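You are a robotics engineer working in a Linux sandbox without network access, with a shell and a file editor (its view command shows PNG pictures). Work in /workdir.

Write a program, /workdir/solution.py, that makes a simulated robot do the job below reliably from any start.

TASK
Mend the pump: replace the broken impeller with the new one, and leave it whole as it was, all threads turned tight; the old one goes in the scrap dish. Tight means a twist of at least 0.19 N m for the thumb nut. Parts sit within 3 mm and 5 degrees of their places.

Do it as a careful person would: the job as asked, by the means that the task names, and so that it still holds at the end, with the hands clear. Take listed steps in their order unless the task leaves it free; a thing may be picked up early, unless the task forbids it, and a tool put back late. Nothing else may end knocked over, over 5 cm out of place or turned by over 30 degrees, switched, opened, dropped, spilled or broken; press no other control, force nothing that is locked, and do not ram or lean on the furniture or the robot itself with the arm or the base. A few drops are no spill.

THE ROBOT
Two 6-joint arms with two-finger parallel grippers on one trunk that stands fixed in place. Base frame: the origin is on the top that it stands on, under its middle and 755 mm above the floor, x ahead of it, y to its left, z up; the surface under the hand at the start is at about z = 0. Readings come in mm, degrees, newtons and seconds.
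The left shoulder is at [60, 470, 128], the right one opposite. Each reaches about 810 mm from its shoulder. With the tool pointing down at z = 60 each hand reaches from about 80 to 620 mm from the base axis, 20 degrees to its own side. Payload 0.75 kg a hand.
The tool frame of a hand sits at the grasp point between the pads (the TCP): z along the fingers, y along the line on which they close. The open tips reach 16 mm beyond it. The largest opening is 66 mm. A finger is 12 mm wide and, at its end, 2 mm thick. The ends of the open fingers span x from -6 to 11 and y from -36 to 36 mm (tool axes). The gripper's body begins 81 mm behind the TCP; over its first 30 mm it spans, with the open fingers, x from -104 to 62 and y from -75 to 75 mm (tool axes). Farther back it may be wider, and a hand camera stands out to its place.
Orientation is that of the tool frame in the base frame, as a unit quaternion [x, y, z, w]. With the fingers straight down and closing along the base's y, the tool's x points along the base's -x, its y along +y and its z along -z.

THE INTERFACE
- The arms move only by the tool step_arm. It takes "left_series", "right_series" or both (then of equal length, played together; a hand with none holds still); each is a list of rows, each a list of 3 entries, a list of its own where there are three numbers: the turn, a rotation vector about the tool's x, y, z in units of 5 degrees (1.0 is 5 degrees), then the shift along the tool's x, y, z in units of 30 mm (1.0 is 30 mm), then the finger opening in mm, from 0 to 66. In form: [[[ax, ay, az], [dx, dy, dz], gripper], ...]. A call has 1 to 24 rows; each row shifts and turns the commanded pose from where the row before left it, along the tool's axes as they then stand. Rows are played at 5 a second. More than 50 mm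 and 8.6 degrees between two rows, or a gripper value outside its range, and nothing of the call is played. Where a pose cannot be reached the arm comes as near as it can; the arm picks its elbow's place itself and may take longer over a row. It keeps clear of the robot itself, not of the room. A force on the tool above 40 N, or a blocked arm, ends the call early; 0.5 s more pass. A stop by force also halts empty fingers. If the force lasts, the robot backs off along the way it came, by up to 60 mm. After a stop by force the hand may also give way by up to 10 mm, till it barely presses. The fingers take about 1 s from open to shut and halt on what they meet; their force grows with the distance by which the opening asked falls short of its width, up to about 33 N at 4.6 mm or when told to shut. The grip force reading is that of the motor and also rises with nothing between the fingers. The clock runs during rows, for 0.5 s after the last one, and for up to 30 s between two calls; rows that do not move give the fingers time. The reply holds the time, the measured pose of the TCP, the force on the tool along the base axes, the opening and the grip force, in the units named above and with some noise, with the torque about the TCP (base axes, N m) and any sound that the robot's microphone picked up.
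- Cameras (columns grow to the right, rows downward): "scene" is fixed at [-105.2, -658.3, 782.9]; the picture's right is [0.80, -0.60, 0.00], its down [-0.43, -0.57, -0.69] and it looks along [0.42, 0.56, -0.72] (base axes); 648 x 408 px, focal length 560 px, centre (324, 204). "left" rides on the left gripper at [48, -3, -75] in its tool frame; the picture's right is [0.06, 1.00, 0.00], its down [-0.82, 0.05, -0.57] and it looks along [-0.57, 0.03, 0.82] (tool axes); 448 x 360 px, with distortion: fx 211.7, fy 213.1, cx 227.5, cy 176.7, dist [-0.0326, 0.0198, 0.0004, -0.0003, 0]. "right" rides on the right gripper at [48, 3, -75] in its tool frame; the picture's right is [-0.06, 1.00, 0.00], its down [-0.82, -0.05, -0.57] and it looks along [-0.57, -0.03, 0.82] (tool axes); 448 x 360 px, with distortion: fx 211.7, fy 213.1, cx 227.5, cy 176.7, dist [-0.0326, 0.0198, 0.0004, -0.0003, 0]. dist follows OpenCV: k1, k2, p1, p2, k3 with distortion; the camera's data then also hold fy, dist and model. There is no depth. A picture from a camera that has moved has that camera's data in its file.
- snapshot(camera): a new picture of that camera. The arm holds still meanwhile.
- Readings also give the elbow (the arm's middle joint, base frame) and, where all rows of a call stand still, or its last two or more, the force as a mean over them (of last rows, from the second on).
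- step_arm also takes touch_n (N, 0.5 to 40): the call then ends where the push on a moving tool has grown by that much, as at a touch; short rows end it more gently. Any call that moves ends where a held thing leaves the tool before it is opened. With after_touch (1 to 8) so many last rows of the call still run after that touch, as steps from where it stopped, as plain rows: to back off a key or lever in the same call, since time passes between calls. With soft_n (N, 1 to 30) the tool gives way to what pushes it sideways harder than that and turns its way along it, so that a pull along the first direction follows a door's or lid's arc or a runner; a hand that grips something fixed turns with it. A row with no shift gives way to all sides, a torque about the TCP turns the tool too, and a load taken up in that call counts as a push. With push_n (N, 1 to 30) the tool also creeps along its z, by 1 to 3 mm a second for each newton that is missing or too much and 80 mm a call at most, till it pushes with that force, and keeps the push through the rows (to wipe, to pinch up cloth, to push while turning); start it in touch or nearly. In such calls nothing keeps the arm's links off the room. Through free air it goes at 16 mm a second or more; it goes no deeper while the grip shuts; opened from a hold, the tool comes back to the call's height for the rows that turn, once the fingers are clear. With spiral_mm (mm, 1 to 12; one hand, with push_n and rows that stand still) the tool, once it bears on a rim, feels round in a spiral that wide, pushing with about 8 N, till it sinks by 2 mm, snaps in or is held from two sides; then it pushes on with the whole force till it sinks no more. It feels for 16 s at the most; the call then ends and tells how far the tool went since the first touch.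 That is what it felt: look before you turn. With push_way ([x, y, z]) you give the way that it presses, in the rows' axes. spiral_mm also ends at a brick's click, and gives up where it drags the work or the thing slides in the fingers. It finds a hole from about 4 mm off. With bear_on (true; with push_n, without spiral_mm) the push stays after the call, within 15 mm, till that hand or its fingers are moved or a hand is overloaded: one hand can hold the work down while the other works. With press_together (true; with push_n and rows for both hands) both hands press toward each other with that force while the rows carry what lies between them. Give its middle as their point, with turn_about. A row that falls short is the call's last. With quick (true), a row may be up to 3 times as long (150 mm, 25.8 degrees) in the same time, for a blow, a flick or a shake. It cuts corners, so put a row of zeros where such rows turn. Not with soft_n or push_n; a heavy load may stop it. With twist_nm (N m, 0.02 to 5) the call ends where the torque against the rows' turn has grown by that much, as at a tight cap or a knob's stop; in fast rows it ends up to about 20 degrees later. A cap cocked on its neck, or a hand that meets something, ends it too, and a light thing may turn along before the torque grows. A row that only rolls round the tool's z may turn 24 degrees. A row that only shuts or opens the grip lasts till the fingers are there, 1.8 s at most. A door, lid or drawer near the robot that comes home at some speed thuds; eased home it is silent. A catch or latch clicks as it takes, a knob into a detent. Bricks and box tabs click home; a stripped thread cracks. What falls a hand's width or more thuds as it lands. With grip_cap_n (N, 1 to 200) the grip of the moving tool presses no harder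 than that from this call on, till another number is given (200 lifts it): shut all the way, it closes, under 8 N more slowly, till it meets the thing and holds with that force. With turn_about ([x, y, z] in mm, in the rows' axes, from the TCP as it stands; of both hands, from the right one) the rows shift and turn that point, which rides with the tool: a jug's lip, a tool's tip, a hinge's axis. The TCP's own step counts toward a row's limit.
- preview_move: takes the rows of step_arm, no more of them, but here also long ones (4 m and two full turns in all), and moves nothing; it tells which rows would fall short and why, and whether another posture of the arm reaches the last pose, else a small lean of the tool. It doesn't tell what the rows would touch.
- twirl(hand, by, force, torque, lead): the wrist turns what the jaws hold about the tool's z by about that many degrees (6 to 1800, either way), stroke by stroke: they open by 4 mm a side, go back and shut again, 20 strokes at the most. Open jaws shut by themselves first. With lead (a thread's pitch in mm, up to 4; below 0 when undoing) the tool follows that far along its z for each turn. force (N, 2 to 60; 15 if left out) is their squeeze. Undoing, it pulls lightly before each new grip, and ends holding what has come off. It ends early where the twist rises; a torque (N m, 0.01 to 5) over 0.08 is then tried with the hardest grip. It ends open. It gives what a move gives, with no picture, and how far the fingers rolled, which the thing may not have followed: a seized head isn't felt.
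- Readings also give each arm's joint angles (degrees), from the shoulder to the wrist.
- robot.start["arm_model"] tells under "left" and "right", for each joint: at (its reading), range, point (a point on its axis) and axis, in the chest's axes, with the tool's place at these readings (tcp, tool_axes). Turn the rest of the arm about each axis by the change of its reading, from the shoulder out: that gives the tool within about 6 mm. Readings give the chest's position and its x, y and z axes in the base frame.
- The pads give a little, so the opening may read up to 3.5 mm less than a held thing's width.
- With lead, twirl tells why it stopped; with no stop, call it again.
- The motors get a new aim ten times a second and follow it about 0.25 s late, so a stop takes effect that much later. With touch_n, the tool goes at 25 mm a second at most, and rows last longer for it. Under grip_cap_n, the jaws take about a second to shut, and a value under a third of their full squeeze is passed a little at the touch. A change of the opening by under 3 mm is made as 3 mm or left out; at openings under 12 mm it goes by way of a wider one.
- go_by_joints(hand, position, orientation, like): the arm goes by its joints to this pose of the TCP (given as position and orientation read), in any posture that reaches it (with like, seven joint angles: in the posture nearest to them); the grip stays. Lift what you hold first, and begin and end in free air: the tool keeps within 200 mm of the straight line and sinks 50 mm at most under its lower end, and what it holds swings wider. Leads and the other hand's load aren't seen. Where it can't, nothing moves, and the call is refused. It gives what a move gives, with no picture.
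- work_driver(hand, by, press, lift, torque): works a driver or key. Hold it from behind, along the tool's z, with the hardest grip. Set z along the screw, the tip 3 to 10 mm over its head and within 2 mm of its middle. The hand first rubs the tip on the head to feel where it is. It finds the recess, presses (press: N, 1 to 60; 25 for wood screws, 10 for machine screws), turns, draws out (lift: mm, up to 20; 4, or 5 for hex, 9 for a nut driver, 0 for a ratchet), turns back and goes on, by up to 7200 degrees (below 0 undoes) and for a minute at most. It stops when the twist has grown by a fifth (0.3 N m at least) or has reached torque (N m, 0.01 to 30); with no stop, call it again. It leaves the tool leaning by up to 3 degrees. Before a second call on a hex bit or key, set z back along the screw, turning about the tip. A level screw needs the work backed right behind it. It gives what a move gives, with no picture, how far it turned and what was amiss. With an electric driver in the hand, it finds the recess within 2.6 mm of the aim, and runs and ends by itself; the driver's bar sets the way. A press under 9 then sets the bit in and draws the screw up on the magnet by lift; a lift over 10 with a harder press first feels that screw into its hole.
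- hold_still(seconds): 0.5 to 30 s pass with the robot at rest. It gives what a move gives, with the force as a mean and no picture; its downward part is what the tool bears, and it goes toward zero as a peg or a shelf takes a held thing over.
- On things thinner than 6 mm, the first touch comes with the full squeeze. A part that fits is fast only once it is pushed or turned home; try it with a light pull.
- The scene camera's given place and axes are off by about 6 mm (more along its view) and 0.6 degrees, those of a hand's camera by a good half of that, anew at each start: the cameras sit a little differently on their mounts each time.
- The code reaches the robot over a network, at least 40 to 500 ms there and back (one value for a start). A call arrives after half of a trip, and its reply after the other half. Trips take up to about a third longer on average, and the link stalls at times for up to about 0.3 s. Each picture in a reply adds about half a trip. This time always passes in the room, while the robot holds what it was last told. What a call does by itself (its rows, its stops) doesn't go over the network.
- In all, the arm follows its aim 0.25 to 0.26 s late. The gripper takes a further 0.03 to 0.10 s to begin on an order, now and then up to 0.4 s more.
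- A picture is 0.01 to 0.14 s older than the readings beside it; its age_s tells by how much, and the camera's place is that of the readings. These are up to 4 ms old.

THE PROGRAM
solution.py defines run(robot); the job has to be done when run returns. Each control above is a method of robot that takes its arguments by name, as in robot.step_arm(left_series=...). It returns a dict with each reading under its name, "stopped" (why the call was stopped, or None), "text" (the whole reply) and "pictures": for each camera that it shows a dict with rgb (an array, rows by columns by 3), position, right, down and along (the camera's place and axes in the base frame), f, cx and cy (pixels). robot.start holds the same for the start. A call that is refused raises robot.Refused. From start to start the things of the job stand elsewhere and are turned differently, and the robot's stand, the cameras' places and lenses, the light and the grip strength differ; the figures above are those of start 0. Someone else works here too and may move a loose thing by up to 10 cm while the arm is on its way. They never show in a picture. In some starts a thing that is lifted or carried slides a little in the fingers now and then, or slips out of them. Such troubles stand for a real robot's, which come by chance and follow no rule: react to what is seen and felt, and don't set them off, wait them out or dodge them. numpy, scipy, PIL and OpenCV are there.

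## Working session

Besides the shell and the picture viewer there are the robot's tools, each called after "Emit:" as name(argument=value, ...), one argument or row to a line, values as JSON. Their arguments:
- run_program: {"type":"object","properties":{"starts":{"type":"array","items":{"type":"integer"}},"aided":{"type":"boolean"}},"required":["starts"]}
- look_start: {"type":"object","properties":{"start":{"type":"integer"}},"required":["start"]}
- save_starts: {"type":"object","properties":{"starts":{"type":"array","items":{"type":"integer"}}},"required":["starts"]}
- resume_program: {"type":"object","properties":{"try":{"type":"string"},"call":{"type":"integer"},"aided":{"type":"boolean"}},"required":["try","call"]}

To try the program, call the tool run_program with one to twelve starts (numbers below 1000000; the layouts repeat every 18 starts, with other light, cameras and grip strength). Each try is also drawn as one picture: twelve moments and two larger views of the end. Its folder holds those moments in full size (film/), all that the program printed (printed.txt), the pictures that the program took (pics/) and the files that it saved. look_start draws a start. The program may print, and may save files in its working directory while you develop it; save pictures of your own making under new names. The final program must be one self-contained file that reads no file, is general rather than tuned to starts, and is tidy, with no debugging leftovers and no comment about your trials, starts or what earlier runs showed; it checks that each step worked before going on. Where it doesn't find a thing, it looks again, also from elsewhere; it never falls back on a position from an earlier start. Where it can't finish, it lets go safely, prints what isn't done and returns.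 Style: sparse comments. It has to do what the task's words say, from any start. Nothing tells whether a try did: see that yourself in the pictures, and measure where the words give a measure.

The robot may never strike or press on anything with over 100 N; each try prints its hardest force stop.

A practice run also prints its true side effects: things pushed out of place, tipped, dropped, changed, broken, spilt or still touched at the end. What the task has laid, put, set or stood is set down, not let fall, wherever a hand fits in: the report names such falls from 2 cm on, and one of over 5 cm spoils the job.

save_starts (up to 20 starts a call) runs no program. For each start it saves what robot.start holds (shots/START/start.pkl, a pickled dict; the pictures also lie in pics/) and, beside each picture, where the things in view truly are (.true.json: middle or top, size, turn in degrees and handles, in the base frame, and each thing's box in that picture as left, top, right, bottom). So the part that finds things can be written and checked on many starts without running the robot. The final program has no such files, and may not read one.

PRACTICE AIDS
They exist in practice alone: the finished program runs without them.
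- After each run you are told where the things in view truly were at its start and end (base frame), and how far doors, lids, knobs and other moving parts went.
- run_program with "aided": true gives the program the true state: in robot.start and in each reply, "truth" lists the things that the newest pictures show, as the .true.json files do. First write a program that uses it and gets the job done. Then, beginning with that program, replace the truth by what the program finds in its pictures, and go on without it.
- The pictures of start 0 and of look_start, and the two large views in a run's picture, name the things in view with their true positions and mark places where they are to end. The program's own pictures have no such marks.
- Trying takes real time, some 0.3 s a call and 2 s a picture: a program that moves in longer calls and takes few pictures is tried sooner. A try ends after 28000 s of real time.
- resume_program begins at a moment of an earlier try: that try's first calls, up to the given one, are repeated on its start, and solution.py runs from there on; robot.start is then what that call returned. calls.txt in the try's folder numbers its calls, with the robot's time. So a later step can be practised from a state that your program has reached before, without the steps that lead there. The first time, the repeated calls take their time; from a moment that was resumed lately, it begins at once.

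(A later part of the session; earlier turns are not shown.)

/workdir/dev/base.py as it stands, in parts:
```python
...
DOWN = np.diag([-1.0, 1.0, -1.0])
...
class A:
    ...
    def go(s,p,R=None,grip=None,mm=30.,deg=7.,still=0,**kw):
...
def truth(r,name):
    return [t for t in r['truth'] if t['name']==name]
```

View /workdir/runs/003_start7/film.png

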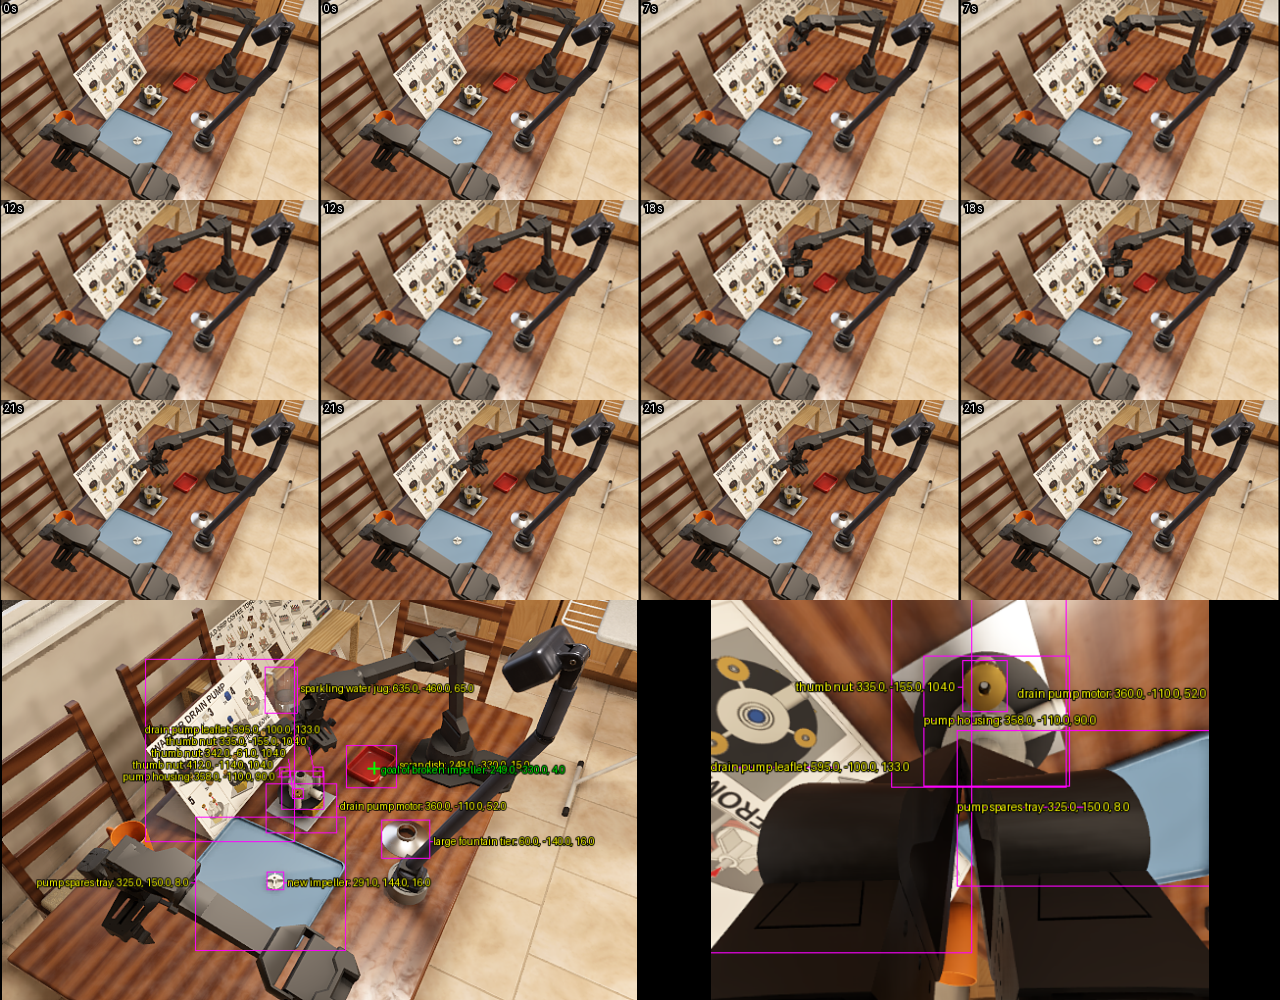

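```bash
cd /workdir; cat > dev/mont.py <<'EOF'
import sys
from PIL import Image, ImageDraw
def mont(files,out,cols=3,scale=1.0,crop=None):
    ims=[]
    for f in files:
        im=Image.open(f).convert('RGB')
        if crop: im=im.crop(crop)
        im=im.resize((int(im.width*scale),int(im.height*scale)),Image.BICUBIC)
        ImageDraw.Draw(im).text((3,3),f.split('/')[-1][:-4],fill=(0,255,0))
        ims.append(im)
    w=max(i.width for i in ims);h=max(i.height for i in ims)
    W=Image.new('RGB',(w*min(cols,len(ims)),h*((len(ims)+cols-1)//cols)))
    for k,im in enumerate(ims): W.paste(im,((k%cols)*w,(k//cols)*h))
    W.save(out)
if __name__=='__main__':
    import argparse
    p=argparse.ArgumentParser();p.add_argument('files',nargs='+');p.add_argument('-o',default='/workdir/pics/m.png');p.add_argument('-c',type=int,default=3);p.add_argument('-s',type=float,default=1);p.add_argument('--crop')
    a=p.parse_args()
    mont(a.files,a.o,a.c,a.s,tuple(map(int,a.crop.split(','))) if a.crop else None)
EOF
cd runs/003_start7/pics; python3 /workdir/dev/mont.py 003_right.png 005_right.png 008_right.png 010_right.png -c 2 -s 1.7 -o /workdir/pics/a.png;  python3 /workdir/dev/mont.py 012_right.png 014_right.png 017_right.png 019_right.png 021_right.png 024_right.png -c 3 -s 1.2 -o /workdir/pics/b.png
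```

```text
(no output)
```

View /workdir/pics/a.png

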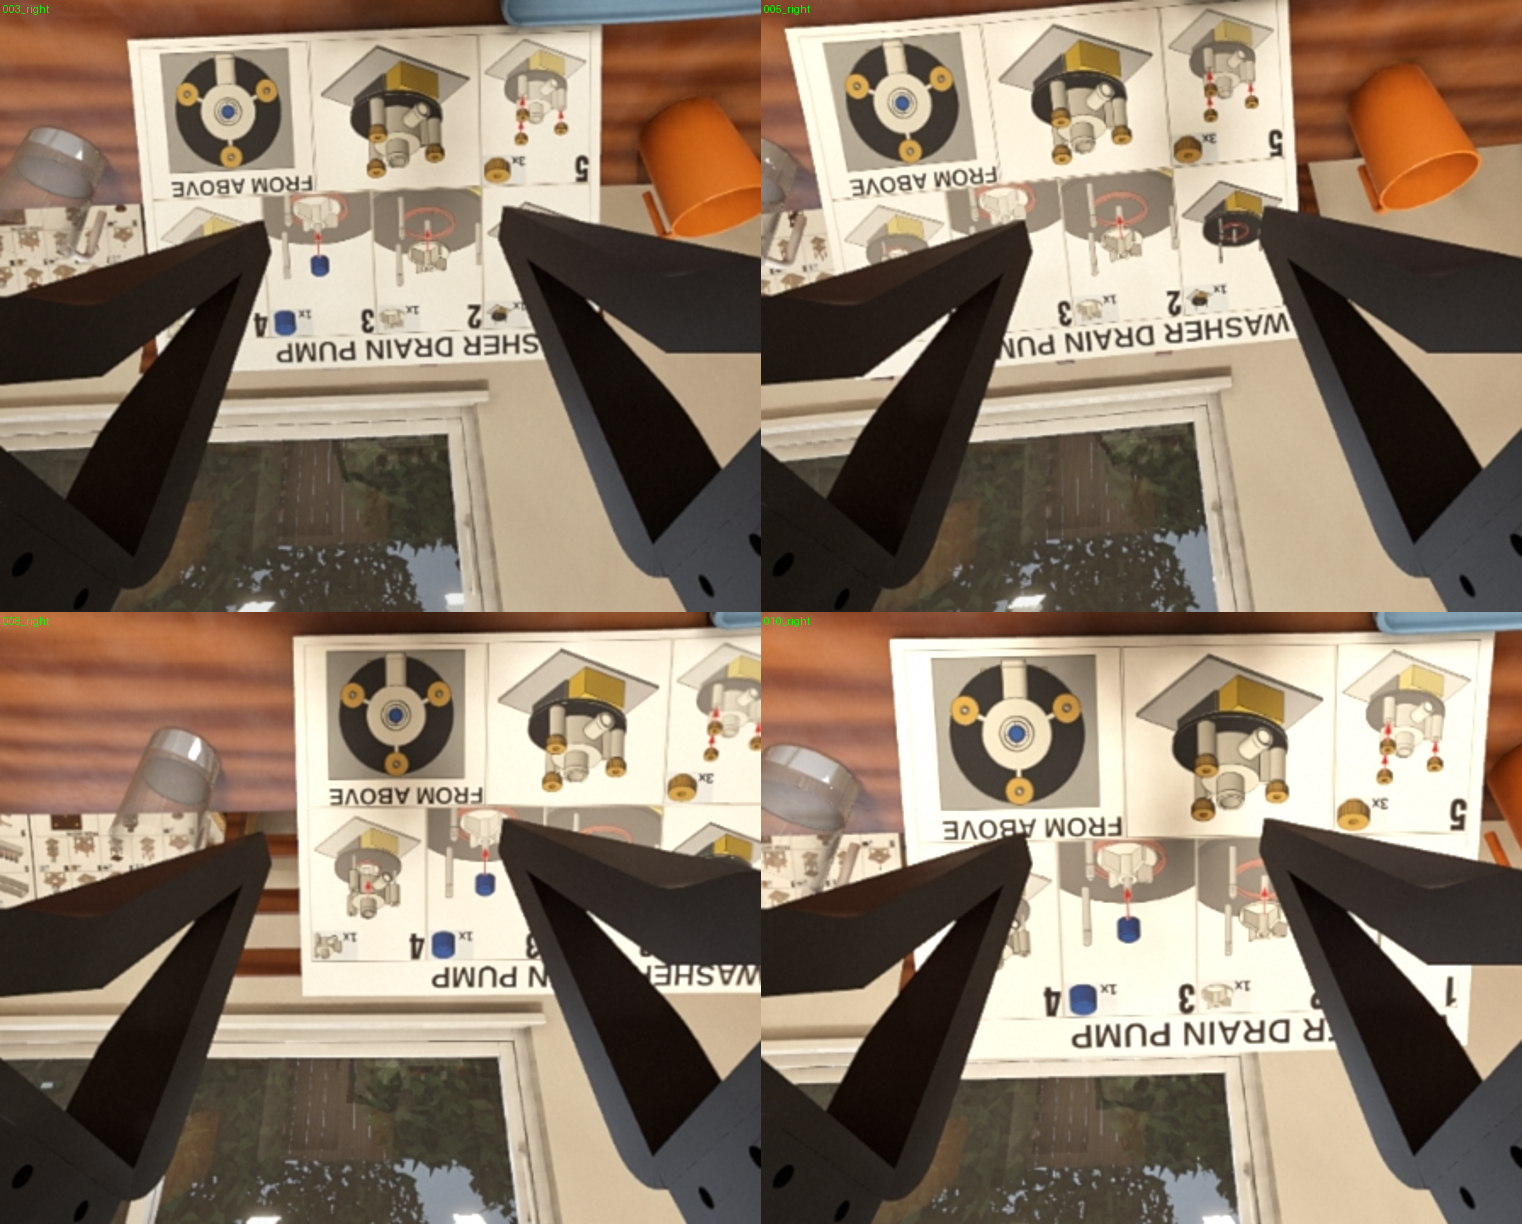

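View /workdir/pics/b.png

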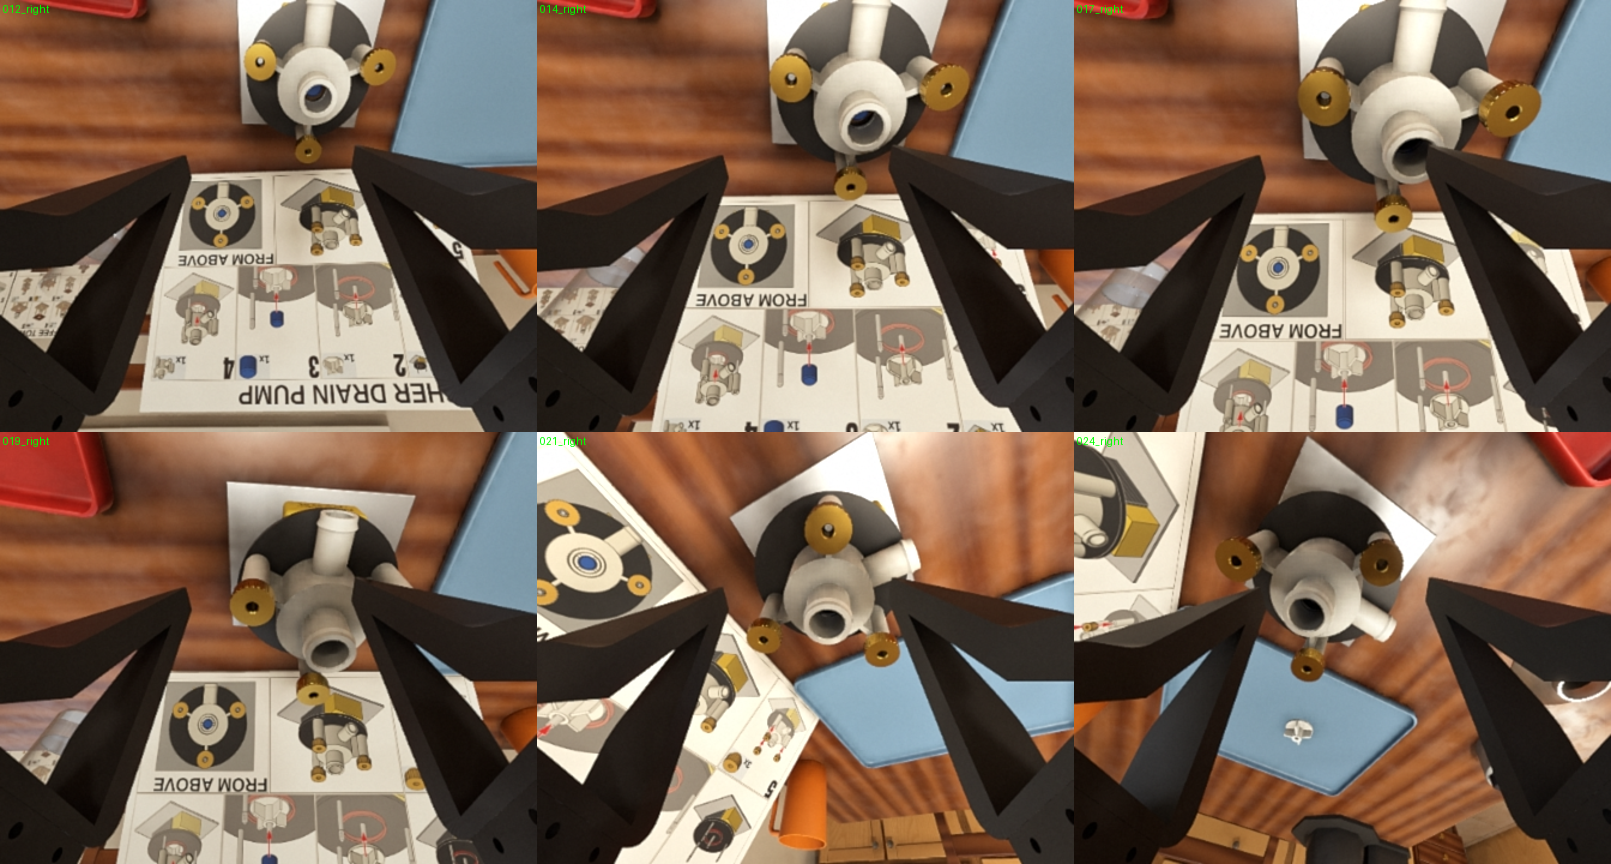

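```bash
cd /workdir/runs/003_start7/pics; python3 /workdir/dev/mont.py 017_right.png 019_right.png 021_right.png 014_right.png -c 2 -s 3 --crop 160,0,410,240 -o /workdir/pics/a.png; python3 -c "
from PIL import Image
a=Image.open('008_right.png').crop((175,110,320,220)).resize((725,550),Image.LANCZOS).rotate(180)
b=Image.open('010_right.png').crop((150,110,320,250)).resize((850,700),Image.LANCZOS).rotate(180)
W=Image.new('RGB',(1575,700));W.paste(a,(0,0));W.paste(b,(725,0));W.save('/workdir/pics/b.png')"
```

```text
(no output)
```

View /workdir/pics/a.png

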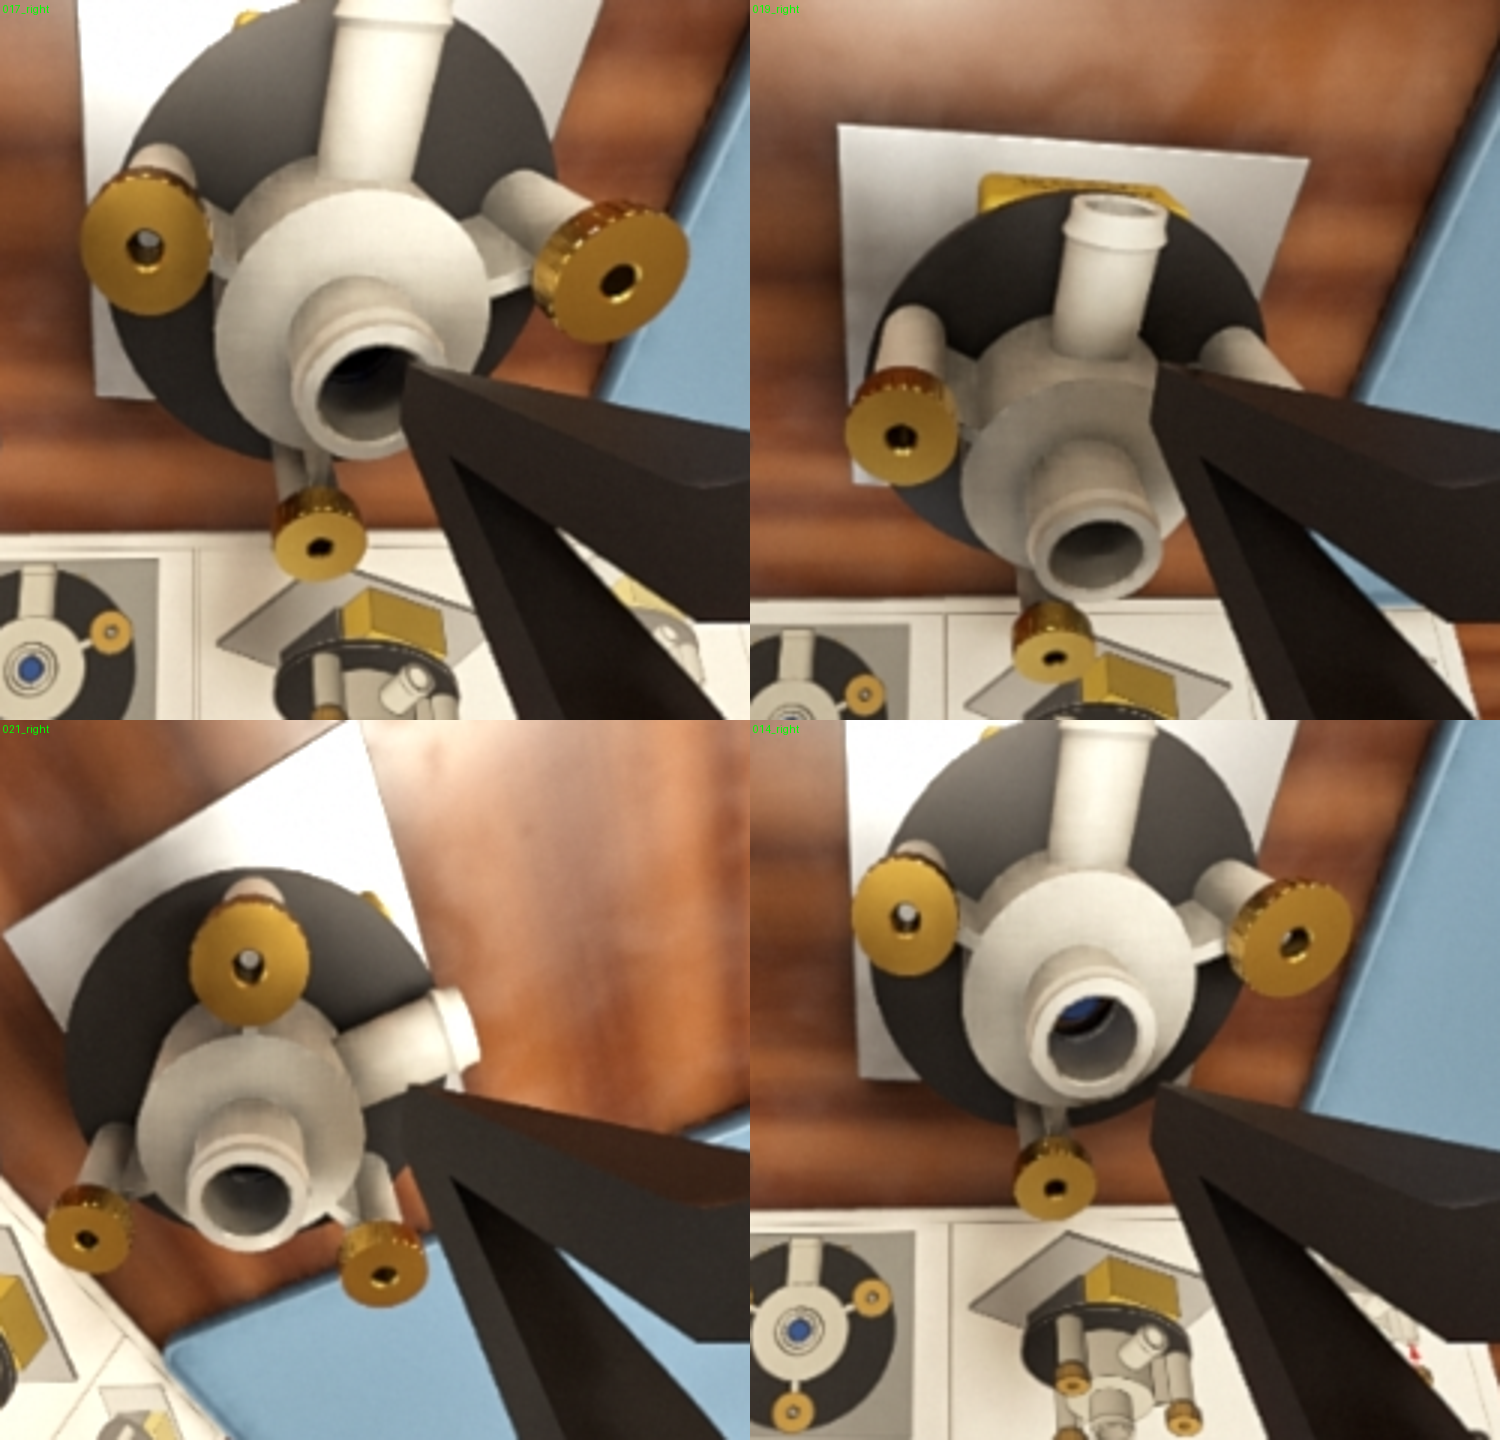

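View /workdir/pics/b.png

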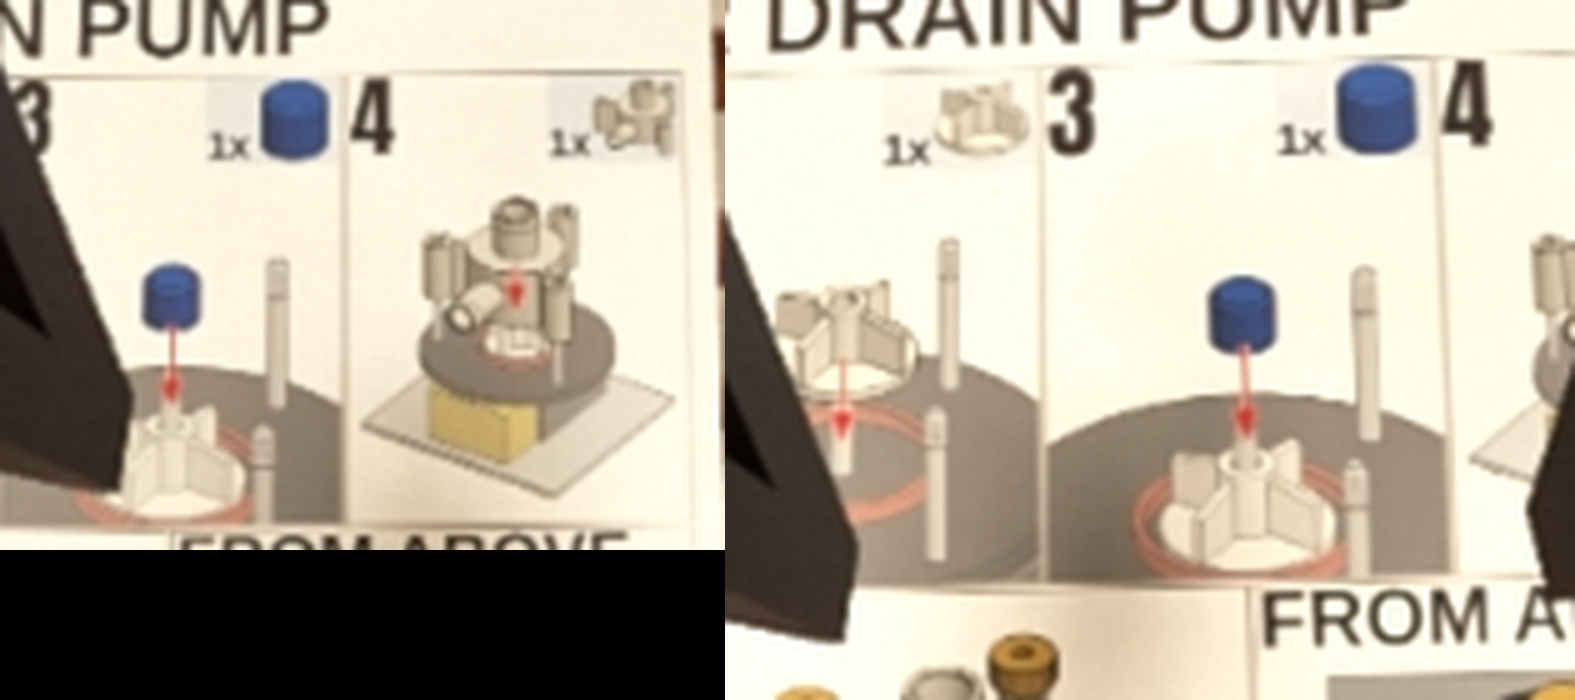

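```bash
cd /workdir; python3 - <<'EOF'
import json,numpy as np
o=[];h=[]
for s in range(18):
    T=json.load(open(f'shots/{s}/pics/000_scene.true.json'))['things']
    m=[t for t in T if t['name']=='drain pump motor'][0]
    n=np.array([t['centre'] for t in T if t['name']=='thumb nut'])[:,:2]-m['centre'][:2]
    hh=np.array([t['centre'] for t in T if t['name']=='pump housing'])[0,:2]-m['centre'][:2]
    a=np.radians(m['yaw']+90);R=np.array([[np.cos(a),np.sin(a)],[-np.sin(a),np.cos(a)]])
    o.append(n@R.T);h.append(R@hh)
o=np.mean(o,0);print(o,np.hypot(*o.T),np.degrees(np.arctan2(o[:,1],o[:,0])),np.mean(h,0))
EOF
cat > dev/vis.py <<'EOF'
import numpy as np, cv2, json, pickle
from scipy.spatial.transform import Rotation as Rot
from scipy import ndimage as ndi
np.set_printoptions(precision=2, suppress=True, linewidth=200)
def rz(d): return Rot.from_euler('z', d, degrees=True).as_matrix()
def TT(R=np.eye(3),p=(0,0,0)):
    T=np.eye(4);T[:3,:3]=R;T[:3,3]=p;return T
def inv(T): return TT(T[:3,:3].T,-T[:3,:3].T@T[:3,3])
def ap(T,P): return np.asarray(P,float)@T[:3,:3].T+T[:3,3]
def expm(x): return TT(Rot.from_rotvec(x[3:]).as_matrix(),x[:3])
def logm(T): return np.r_[T[:3,3],Rot.from_matrix(T[:3,:3]).as_rotvec(degrees=True)]
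class View:
    def __init__(s,p):
        s.rgb=np.asarray(p['rgb']); s.img=s.rgb.astype(np.float32)
        R=Rot.from_matrix(np.c_[p['right'],p['down'],p['along']]).as_matrix()
        s.T=TT(R,p['position']); s.f=np.array([p['f'],p.get('fy',p['f'])]); s.c=np.array([p['cx'],p['cy']],float)
        s.k=np.array(p.get('dist',[0]*5),float)
    def dist(s,x):
        k1,k2,p1,p2,k3=s.k; a,b=x[...,0],x[...,1]; r=a*a+b*b
        g=1+r*(k1+r*(k2+r*k3))
        return np.stack([a*g+2*p1*a*b+p2*(r+2*a*a),b*g+p1*(r+2*b*b)+2*p2*a*b],-1)
    def px(s,P):
        return s.dist(P[...,:2]/np.maximum(P[...,2:],1e-3))*s.f+s.c-0.5
    def ray(s,u):
        d=(np.asarray(u,float)+0.5-s.c)/s.f; x=d.copy()
        for _ in range(8): x=x+d-s.dist(x)
        return np.concatenate([x,np.ones(x.shape[:-1]+(1,))],-1)
    def at(s,u,img=None):
        img=s.img if img is None else img
        u=np.asarray(u,np.float32); sh=u.shape[:-1]; u=u.reshape(-1,2)
        o=np.stack([ndi.map_coordinates(img[...,k],[u[:,1],u[:,0]],order=1,mode='nearest') for k in range(img.shape[2])],-1)
        return o.reshape(sh+(-1,))
def load(f):
    from PIL import Image
    p=json.load(open(f[:-4]+'.json'));p['rgb']=np.array(Image.open(f).convert('RGB'));return View(p)
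def circ(c,r,n=60):
    a=np.arange(n)*2*np.pi/n
    return np.array(c,float)+r*np.c_[np.cos(a),np.sin(a),0*a]
def draw(v,uvs,scale=3,cols=None,im=None):
    if im is None: im=cv2.resize(v.rgb,None,fx=scale,fy=scale,interpolation=cv2.INTER_CUBIC)
    for k,u in enumerate(uvs):
        for x,y in (np.asarray(u).reshape(-1,2)+0.5)*scale-0.5:
            if abs(x)<1e4 and abs(y)<1e4: cv2.circle(im,(int(round(x)),int(round(y))),1,cols[k] if cols else (0,255,0),-1)
    return im
def save(ims,f='/workdir/pics/a.png',cols=2):
    from PIL import Image
    if not isinstance(ims,list): ims=[ims]
    h=max(i.shape[0] for i in ims);w=max(i.shape[1] for i in ims);cols=min(cols,len(ims))
    W=np.zeros((h*((len(ims)+cols-1)//cols),w*cols,3),np.uint8)
    for k,i in enumerate(ims): W[(k//cols)*h:(k//cols)*h+i.shape[0],(k%cols)*w:(k%cols)*w+i.shape[1]]=i
    Image.fromarray(W).save(f)
EOF
cat > dev/t1.py <<'EOF'
from vis import *
from scipy.optimize import least_squares
N=[52*np.array([np.cos(np.radians(a)),np.sin(np.radians(a)),0]) for a in (0,115,-115)]
top=np.array([0,0,112.])
Tp=TT(rz(-4),[360,-110,0])
obs={'017':([N[0]+top,N[1]+top,N[2]+top,[0,0,124]],[(320,546),(618,283),(146,247),(370,392)],0,0),
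'021':([N[0]+top,N[1]+top,N[2]+top,[0,0,124]],[(86,1239),(383,1275),(248,965),(247,1197)],0,720),
'014':([N[0]+top,N[1]+top,N[2]+top,[0,0,124]],[(1055,1188),(1295,943),(906,919),(1093,1041)],750,720)}
ims=[]
for k,(P,u,ox,oy) in obs.items():
    v=load(f'../runs/003_start7/pics/{k}_right.png')
    u=(np.array(u)-[ox,oy]+0.5)/3-0.5+[160,0]
    T0=inv(v.T)@Tp
    r=least_squares(lambda x:(v.px(ap(expm(x)@T0,P))-u).ravel(),np.zeros(6),x_scale=[1,1,1,.01,.01,.01])
    T=expm(r.x)@T0
    Tc=Tp@inv(T)
    print(k,r.fun,Tc[:3,3]-v.T[:3,3],Rot.from_matrix(Tc[:3,:3]@v.T[:3,:3].T).as_rotvec(degrees=True))
    C=[circ(n+top,12.5,30) for n in N]+[circ([0,0,56],63),circ([0,0,124],12.5,30),circ([0,0,124],9,30),circ([0,0,100],30)]
    t=np.linspace(-1,1,30)
    C+=[np.c_[s*68+0*t,75*t,3+0*t] for s in (-1,1)]+[np.c_[68*t,s*75+0*t,3+0*t] for s in (-1,1)]
    ims.append(draw(v,[v.px(ap(T,c)) for c in C])[:720,450:1230])
save(ims)
EOF
cd dev; python3 t1.py
```

```text
[[ 52.02205556  -0.0936334 ]
 [-21.81360618  47.34792186]
 [-22.18355139 -46.90954845]] [52.02213982 52.13117224 51.89042   ] [-1.03125348e-01  1.14735942e+02 -1.15309493e+02] [-1.90316187  0.06276941]
017 [-0.07  0.04 -0.01 -0.26  0.22 -0.11 -0.17  0.35] [-5.29 15.3   3.57] [-1.66 -4.87  2.6 ]
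021 [ 0.05  0.05  0.   -0.03  0.06 -0.02 -0.11  0.01] [-3.48 17.45  7.54] [-1.39 -4.22  2.55]
014 [ 0.07 -0.06  0.01  0.21 -0.19  0.08  0.14 -0.25] [-6.48  9.58  0.5 ] [ 0.58 -5.69  2.3 ]
```

View /workdir/pics/a.png

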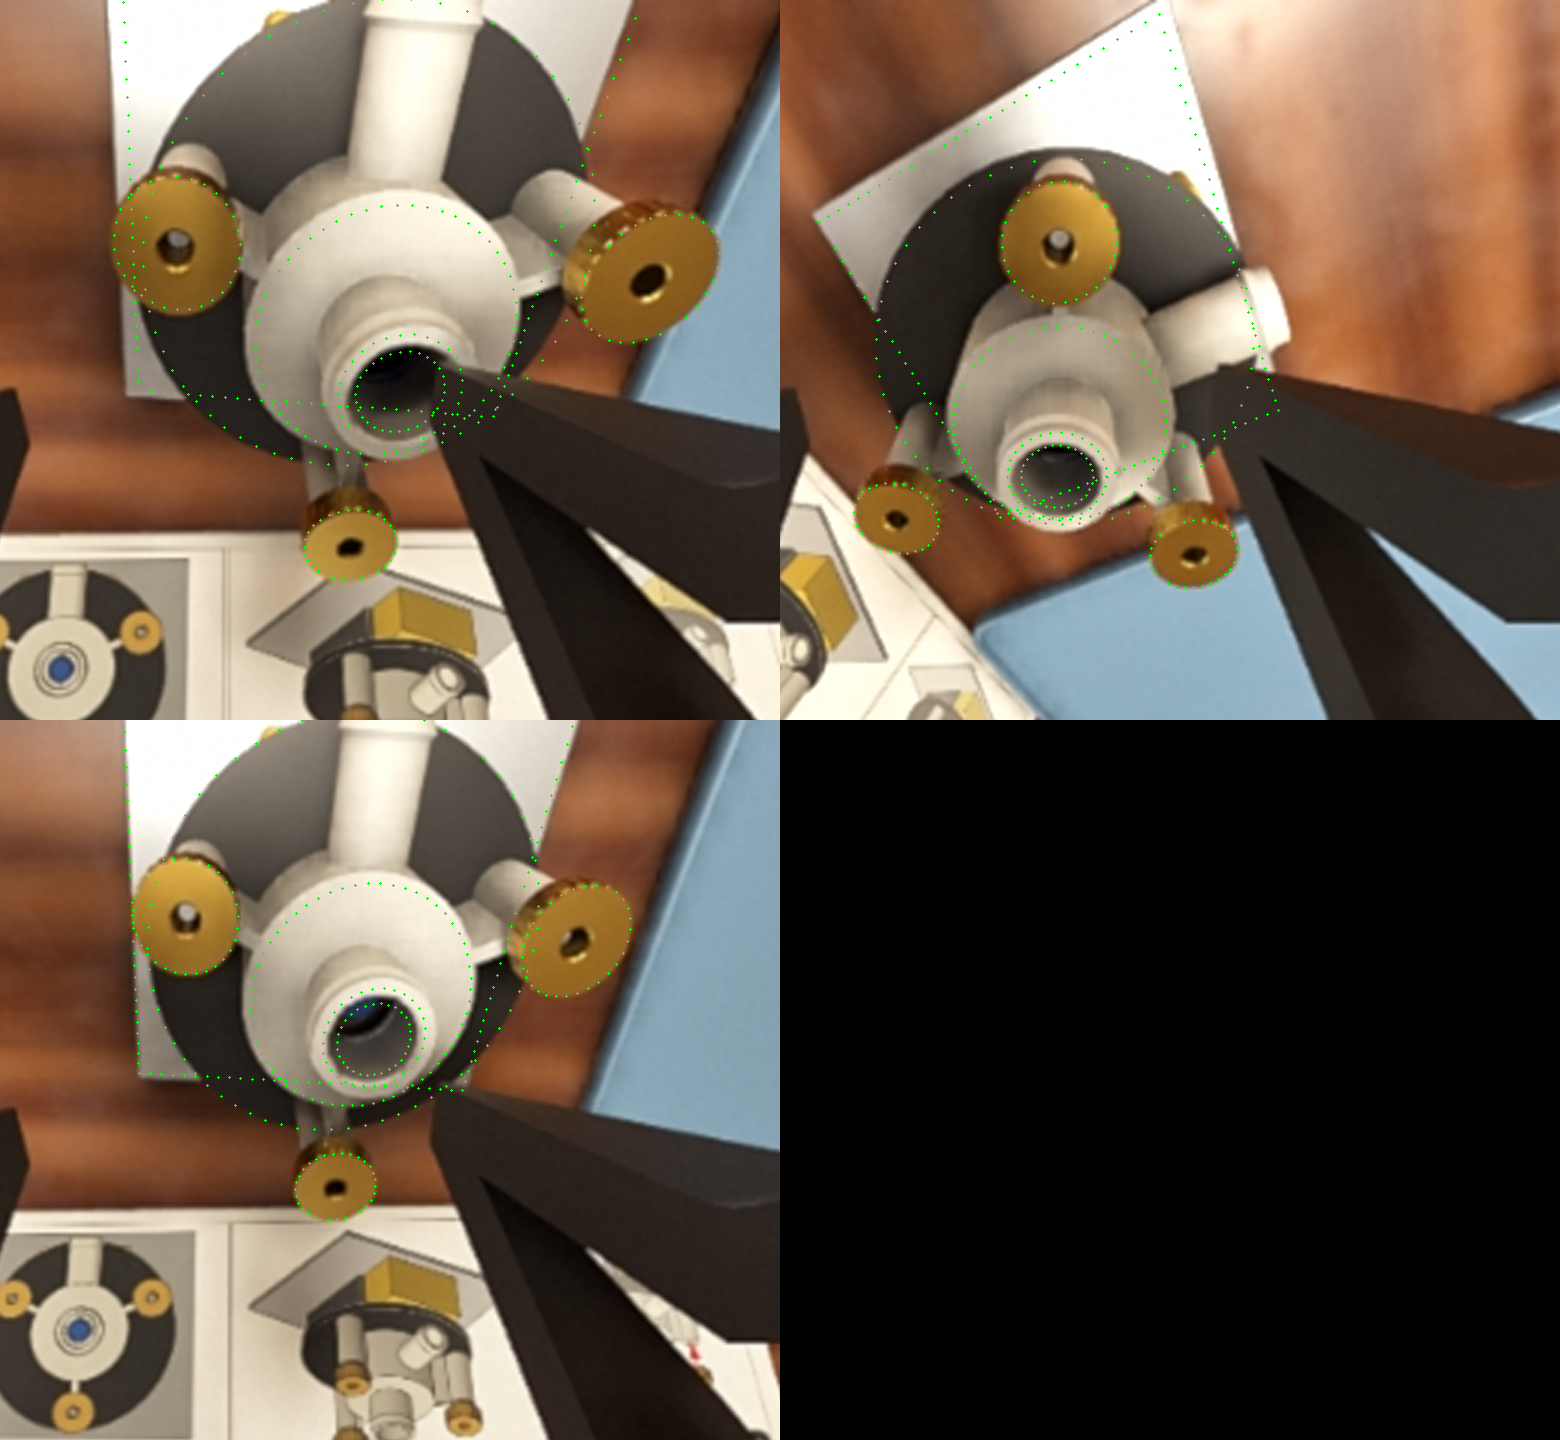

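```bash
cd /workdir; cat > dev/rec.py <<'EOF'
class Rec:
    def __init__(s, robot):
        s._r=robot; s.start=robot.start; s.Refused=robot.Refused; s.log=[('start',{},s._slim(robot.start))]
    def _slim(s,r): return dict(r)
    def __getattr__(s,name):
        f=getattr(s._r,name)
        def g(**kw):
            r=f(**kw); s.log.append((name,kw,s._slim(r))); return r
        return g
    def dump(s):
        import pickle; pickle.dump(s.log,open('rec.pkl','wb'))
EOF
cat dev/base.py dev/rec.py > solution.py; cat >> solution.py <<'EOF'
def run(robot):
    robot=Rec(robot)
    try: main(robot)
    finally: robot.dump()
def main(robot):
    R=A(robot,'right')
    c=np.array(truth(robot.start,'drain pump motor')[0]['centre'])*[1,1,0]
    S=lambda: robot.snapshot(camera='right')
    R0=rz(50)@DOWN
    R.go(c+[-30,-40,230],R0); S()
    p0=c+[-10,-10,175]
    R.go(p0,R0); S()
    rad=(c-[60,-470,0]); rad/=np.linalg.norm(rad); tan=np.array([-rad[1],rad[0],0]); up=np.array([0,0,1.])
    for d in (rad,tan,up):
        for k in [2,4,6,8,10,12,10,8,6,4,2,0,-2,-4,-6,-4,-2,0]:
            R.go(p0+k*d)
            if k in (12,-6,0,6): S()
    for a in [-40,-80,-120,-80,-40,0,40,80,120,160,120,80,40,0]:
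        R.go(p0,rz(a)@R0,deg=8); S()
    for d in (rad,tan):
      for a in [5,10,5,0,-5,-10,-5,0]:
        R.go(p0,Rot.from_rotvec(a*d,degrees=True).as_matrix()@R0); S()
    for d in ([-60,0,0],[0,-60,0],[-60,-60,0],[30,-60,0],[-60,30,0],[-100,-100,0],[0,0,40],[-60,-60,80]):
        R.go(p0+d,R0); S()
    for g in (50,40,30,20,10,0,66):
        R.go(R.cp,grip=g,still=4); S()
EOF
```

```text
(no output)
```

Emit:
run_program(
  starts=[7,0],
  aided=true,
)

```text
start 7: the program ran to its end; ended at 109 s after 166 calls; force stops 0; side effects: none; picture: runs/004_start7/film.png
truly, at the start (base frame, mm): drain pump motor middle [360.0, -110.0, 52.0], turned -94.0 degrees; new impeller middle [291.0, 144.0, 16.0], turned -151.0 degrees; pump housing middle [358.0, -110.0, 90.0], turned -94.0 degrees; thumb nut middle [412.0, -114.0, 104.0], turned -94.0 degrees; thumb nut middle [342.0, -61.0, 104.0], turned -94.0 degrees; thumb nut middle [335.0, -155.0, 104.0], turned -94.0 degrees; pump scrap top [249.0, -330.0, 4.0], turned -99.0 degrees; scrap dish middle [249.0, -330.0, 15.0], turned -99.0 degrees; large fountain tier middle [60.0, -140.0, 16.0], turned -81.0 degrees; drain pump leaflet middle [595.0, -100.0, 133.0], turned -90.0 degrees
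truly, at the end (base frame, mm): drain pump motor middle [360.0, -110.0, 52.0], turned -94.0 degrees; new impeller middle [291.0, 144.0, 16.0], turned -151.0 degrees; pump housing middle [358.0, -110.0, 90.0], turned -94.0 degrees; thumb nut middle [412.0, -114.0, 104.0], turned -94.0 degrees; thumb nut middle [342.0, -61.0, 104.0], turned -94.0 degrees; thumb nut middle [335.0, -155.0, 104.0], turned -94.0 degrees; pump scrap top [249.0, -330.0, 4.0], turned -99.0 degrees; scrap dish middle [249.0, -330.0, 15.0], turned -99.0 degrees; large fountain tier middle [60.0, -140.0, 16.0], turned -81.0 degrees; drain pump leaflet middle [595.0, -100.0, 133.0], turned -90.0 degrees; pump spares tray middle [325.0, 150.0, 8.0], turned -90.0 degrees
1.7 -10.2] rerr [-1.1  1.  -0.2] F [10.9, 12.2, 2.8] T [-0.26, 0.2, -0.02] w 66.0 0.1 stop None pics []
go right t 87.2 cmd [ 290. -180.  175.] meas [ 293.1 -179.3  167.5] err [ 3.1  0.7 -7.5] rerr [-1.06  0.64 -0.1 ] F [8.9, 11.4, 3.0] T [-0.29, 0.19, 0.0] w 66.0 0.0 stop None pics []
go right t 88.4 cmd [ 380. -180.  175.] meas [ 376.3 -182.1  175. ] err [-3.7 -2.1  0. ] rerr [-0.1  -0.05 -0.2 ] F [-10.3, -10.1, -5.0] T [0.2, -0.28, -0.04] w 66.0 0.0 stop None pics []
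go right t 90.1 cmd [290. -90. 175.] meas [290.9 -93.4 174.8] err [ 0.9 -3.4 -0.2] rerr [-0.06 -0.15 -0.1 ] F [-8.5, -14.5, -4.9] T [0.27, -0.19, 0.03] w 66.0 0.1 stop None pics []
go right t 91.7 cmd [ 250. -220.  175.] meas [ 250.7 -217.8  169.3] err [ 0.7  2.2 -5.7] rerr [-0.96  0.44 -0.31] F [7.6, 11.2, 3.2] T [-0.3, 0.2, -0.04] w 66.0 0.1 stop None pics []
go right t 93.4 cmd [ 350. -120.  215.] meas [ 348.4 -120.5  215.2] err [-1.6 -0.5  0.2] rerr [-0.16 -0.2  -0.31] F [-10.6, -13.0, -7.6] T [0.14, -0.2, -0.03] w 66.0 0.1 stop None pics []
go right t 94.8 cmd [ 290. -180.  255.] meas [ 294.8 -175.3  248.5] err [ 4.8  4.7 -6.5] rerr [-0.81  0.38 -0.1 ] F [10.0, 10.4, 5.4] T [0.25, -0.21, 0.06] w 66.0 0.1 stop None pics []
go right t 96.7 cmd [ 290. -180.  255.] meas [ 293.5 -176.   248.2] err [ 3.5  4.  -6.8] rerr [-0.86  0.48  0.05] F [7.8, 10.8, 3.7] T [0.27, -0.15, 0.05] w 49.9 0.0 stop None pics []
go right t 98.5 cmd [ 290. -180.  255.] meas [ 292.8 -176.1  248.5] err [ 2.8  3.9 -6.5] rerr [-0.85  0.74  0.05] F [5.7, 7.9, 1.5] T [0.17, -0.28, -0.04] w 40.0 0.1 stop None pics []
go right t 100.4 cmd [ 290. -180.  255.] meas [ 292.5 -176.6  248.7] err [ 2.5  3.4 -6.3] rerr [-0.85  0.74  0.05] F [3.5, 5.2, 0.2] T [0.3, -0.12, 0.01] w 30.1 0.0 stop None pics []
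go right t 102.3 cmd [ 290. -180.  255.] meas [ 292.3 -176.7  248.8] err [ 2.3  3.3 -6.2] rerr [-1.01  0.54  0.05] F [9.5, 10.6, 5.7] T [-0.15, 0.26, 0.06] w 20.1 0.0 stop None pics []
go right t 104.1 cmd [ 290. -180.  255.] meas [ 292.1 -176.7  249.1] err [ 2.1  3.3 -5.9] rerr [-0.85  0.74  0.05] F [2.8, 4.0, -0.2] T [0.07, -0.19, -0.03] w 9.9 0.0 stop None pics []
go right t 106.0 cmd [ 290. -180.  255.] meas [ 292.4 -177.1  249.2] err [ 2.4  2.9 -5.8] rerr [-1.01  0.54  0.05] F [5.6, 7.6, 2.2] T [-0.12, 0.23, 0.02] w 0.0 25.3 stop None pics []
go right t 108.5 cmd [ 290. -180.  255.] meas [ 291.8 -177.5  249.6] err [ 1.8  2.5 -5.4] rerr [-0.96  0.69  0.05] F [0.1, 1.5, -3.9] T [0.3, -0.12, 0.0] w 66.0 0.1 stop None pics []

start 0: the program ran to its end; ended at 110 s after 166 calls; force stops 0; side effects: none; picture: runs/004_start0/film.png
truly, at the start (base frame, mm): drain pump motor middle [229.0, -112.0, 52.0], turned -79.0 degrees; new impeller middle [304.0, 140.0, 16.0], turned 155.0 degrees; pump housing middle [227.0, -112.0, 90.0], turned -79.0 degrees; thumb nut middle [280.0, -102.0, 104.0], turned -79.0 degrees; thumb nut middle [199.0, -69.0, 104.0], turned -79.0 degrees; thumb nut middle [216.0, -162.0, 104.0], turned -79.0 degrees; pump scrap top [252.0, -356.0, 4.0], turned -69.0 degrees; scrap dish middle [252.0, -356.0, 15.0], turned -69.0 degrees; sparkling water jug middle [635.0, -460.0, 65.0], turned 0.0 degrees; pump spares tray middle [325.0, 150.0, 8.0], turned -90.0 degrees
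truly, at the end (base frame, mm): drain pump motor middle [229.0, -112.0, 52.0], turned -79.0 degrees; new impeller middle [304.0, 140.0, 16.0], turned 155.0 degrees; pump housing middle [227.0, -112.0, 90.0], turned -79.0 degrees; thumb nut middle [280.0, -102.0, 104.0], turned -79.0 degrees; thumb nut middle [199.0, -69.0, 104.0], turned -79.0 degrees; thumb nut middle [216.0, -162.0, 104.0], turned -79.0 degrees; pump scrap top [252.0, -356.0, 4.0], turned -69.0 degrees; large fountain tier middle [60.0, -140.0, 16.0], turned -81.0 degrees; scrap dish middle [252.0, -356.0, 15.0], turned -69.0 degrees; pump spares tray middle [325.0, 150.0, 8.0], turned -90.0 degrees
0.1  5.6 -7. ] rerr [-1.69  0.1   0.21] F [5.2, 12.7, 3.4] T [-0.3, 0.09, 0.02] w 66.0 0.2 stop None pics []
go right t 88.8 cmd [ 159. -182.  175.] meas [ 163.2 -179.6  169.4] err [ 4.2  2.4 -5.6] rerr [-1.65 -0.26  0.05] F [4.1, 11.4, 2.6] T [-0.36, 0.05, 0.02] w 66.0 0.1 stop None pics []
go right t 90.1 cmd [ 249. -182.  175.] meas [ 248.5 -182.9  173.4] err [-0.5 -0.9 -1.6] rerr [-0.48 -0.6   0.31] F [-6.7, -9.3, -4.6] T [0.24, -0.27, -0.01] w 66.0 0.1 stop None pics []
go right t 91.7 cmd [159. -92. 175.] meas [162.6 -95.9 172.2] err [ 3.6 -3.9 -2.8] rerr [-0.63 -0.55  0.05] F [-2.3, -13.4, -5.2] T [0.29, -0.13, 0.03] w 66.0 0.1 stop None pics []
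go right t 93.3 cmd [ 119. -222.  175.] meas [ 121.4 -221.6  171.1] err [ 2.4  0.4 -3.9] rerr [-0.89 -0.54  0.16] F [3.8, 10.4, 0.4] T [0.37, -0.12, 0.06] w 66.0 0.0 stop None pics []
go right t 95.0 cmd [ 219. -122.  215.] meas [ 214.5 -124.9  210.9] err [-4.5 -2.9 -4.1] rerr [-0.48 -0.6   0.21] F [-4.9, -11.4, -6.7] T [0.27, -0.17, -0.03] w 66.0 0.1 stop None pics []
go right t 96.4 cmd [ 159. -182.  255.] meas [ 161.8 -177.7  249.9] err [ 2.8  4.3 -5.1] rerr [-1.14 -0.28  0.05] F [4.5, 11.8, 3.6] T [0.35, -0.17, 0.0] w 66.0 0.1 stop None pics []
go right t 98.3 cmd [ 159. -182.  255.] meas [ 160.9 -179.1  249.7] err [ 1.9  2.9 -5.3] rerr [-1.34 -0.37  0.05] F [4.1, 9.9, 2.1] T [0.13, -0.07, 0.04] w 49.9 0.0 stop None pics []
go right t 100.1 cmd [ 159. -182.  255.] meas [ 160.7 -179.3  249.7] err [ 1.7  2.7 -5.3] rerr [-1.34 -0.37  0.05] F [3.6, 9.0, 1.5] T [0.2, -0.1, 0.04] w 40.0 0.1 stop None pics []
go right t 102.0 cmd [ 159. -182.  255.] meas [ 160.6 -179.5  249.8] err [ 1.6  2.5 -5.2] rerr [-1.34 -0.37  0.05] F [4.0, 7.8, 1.6] T [0.18, -0.1, 0.02] w 29.9 0.0 stop None pics []
go right t 104.0 cmd [ 159. -182.  255.] meas [ 160.3 -179.7  249.9] err [ 1.3  2.3 -5.1] rerr [-1.34 -0.37  0.05] F [3.7, 8.4, 1.2] T [0.16, -0.05, 0.04] w 20.0 0.0 stop None pics []
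go right t 105.8 cmd [ 159. -182.  255.] meas [ 160.2 -179.8  249.9] err [ 1.2  2.2 -5.1] rerr [-1.34 -0.37  0.05] F [3.8, 7.1, 2.7] T [-0.09, 0.02, 0.05] w 9.9 0.0 stop None pics []
go right t 107.6 cmd [ 159. -182.  255.] meas [ 160.  -179.9  249.9] err [ 1.   2.1 -5.1] rerr [-1.34 -0.37  0.05] F [3.6, 7.9, 3.0] T [-0.09, -0.01, 0.03] w 0.0 25.2 stop None pics []
go right t 110.1 cmd [ 159. -182.  255.] meas [ 159.9 -180.1  249.9] err [ 0.9  1.9 -5.1] rerr [-1.34 -0.37  0.05] F [2.8, 7.7, 1.6] T [-0.05, 0.02, 0.02] w 66.0 0.1 stop None pics []
```

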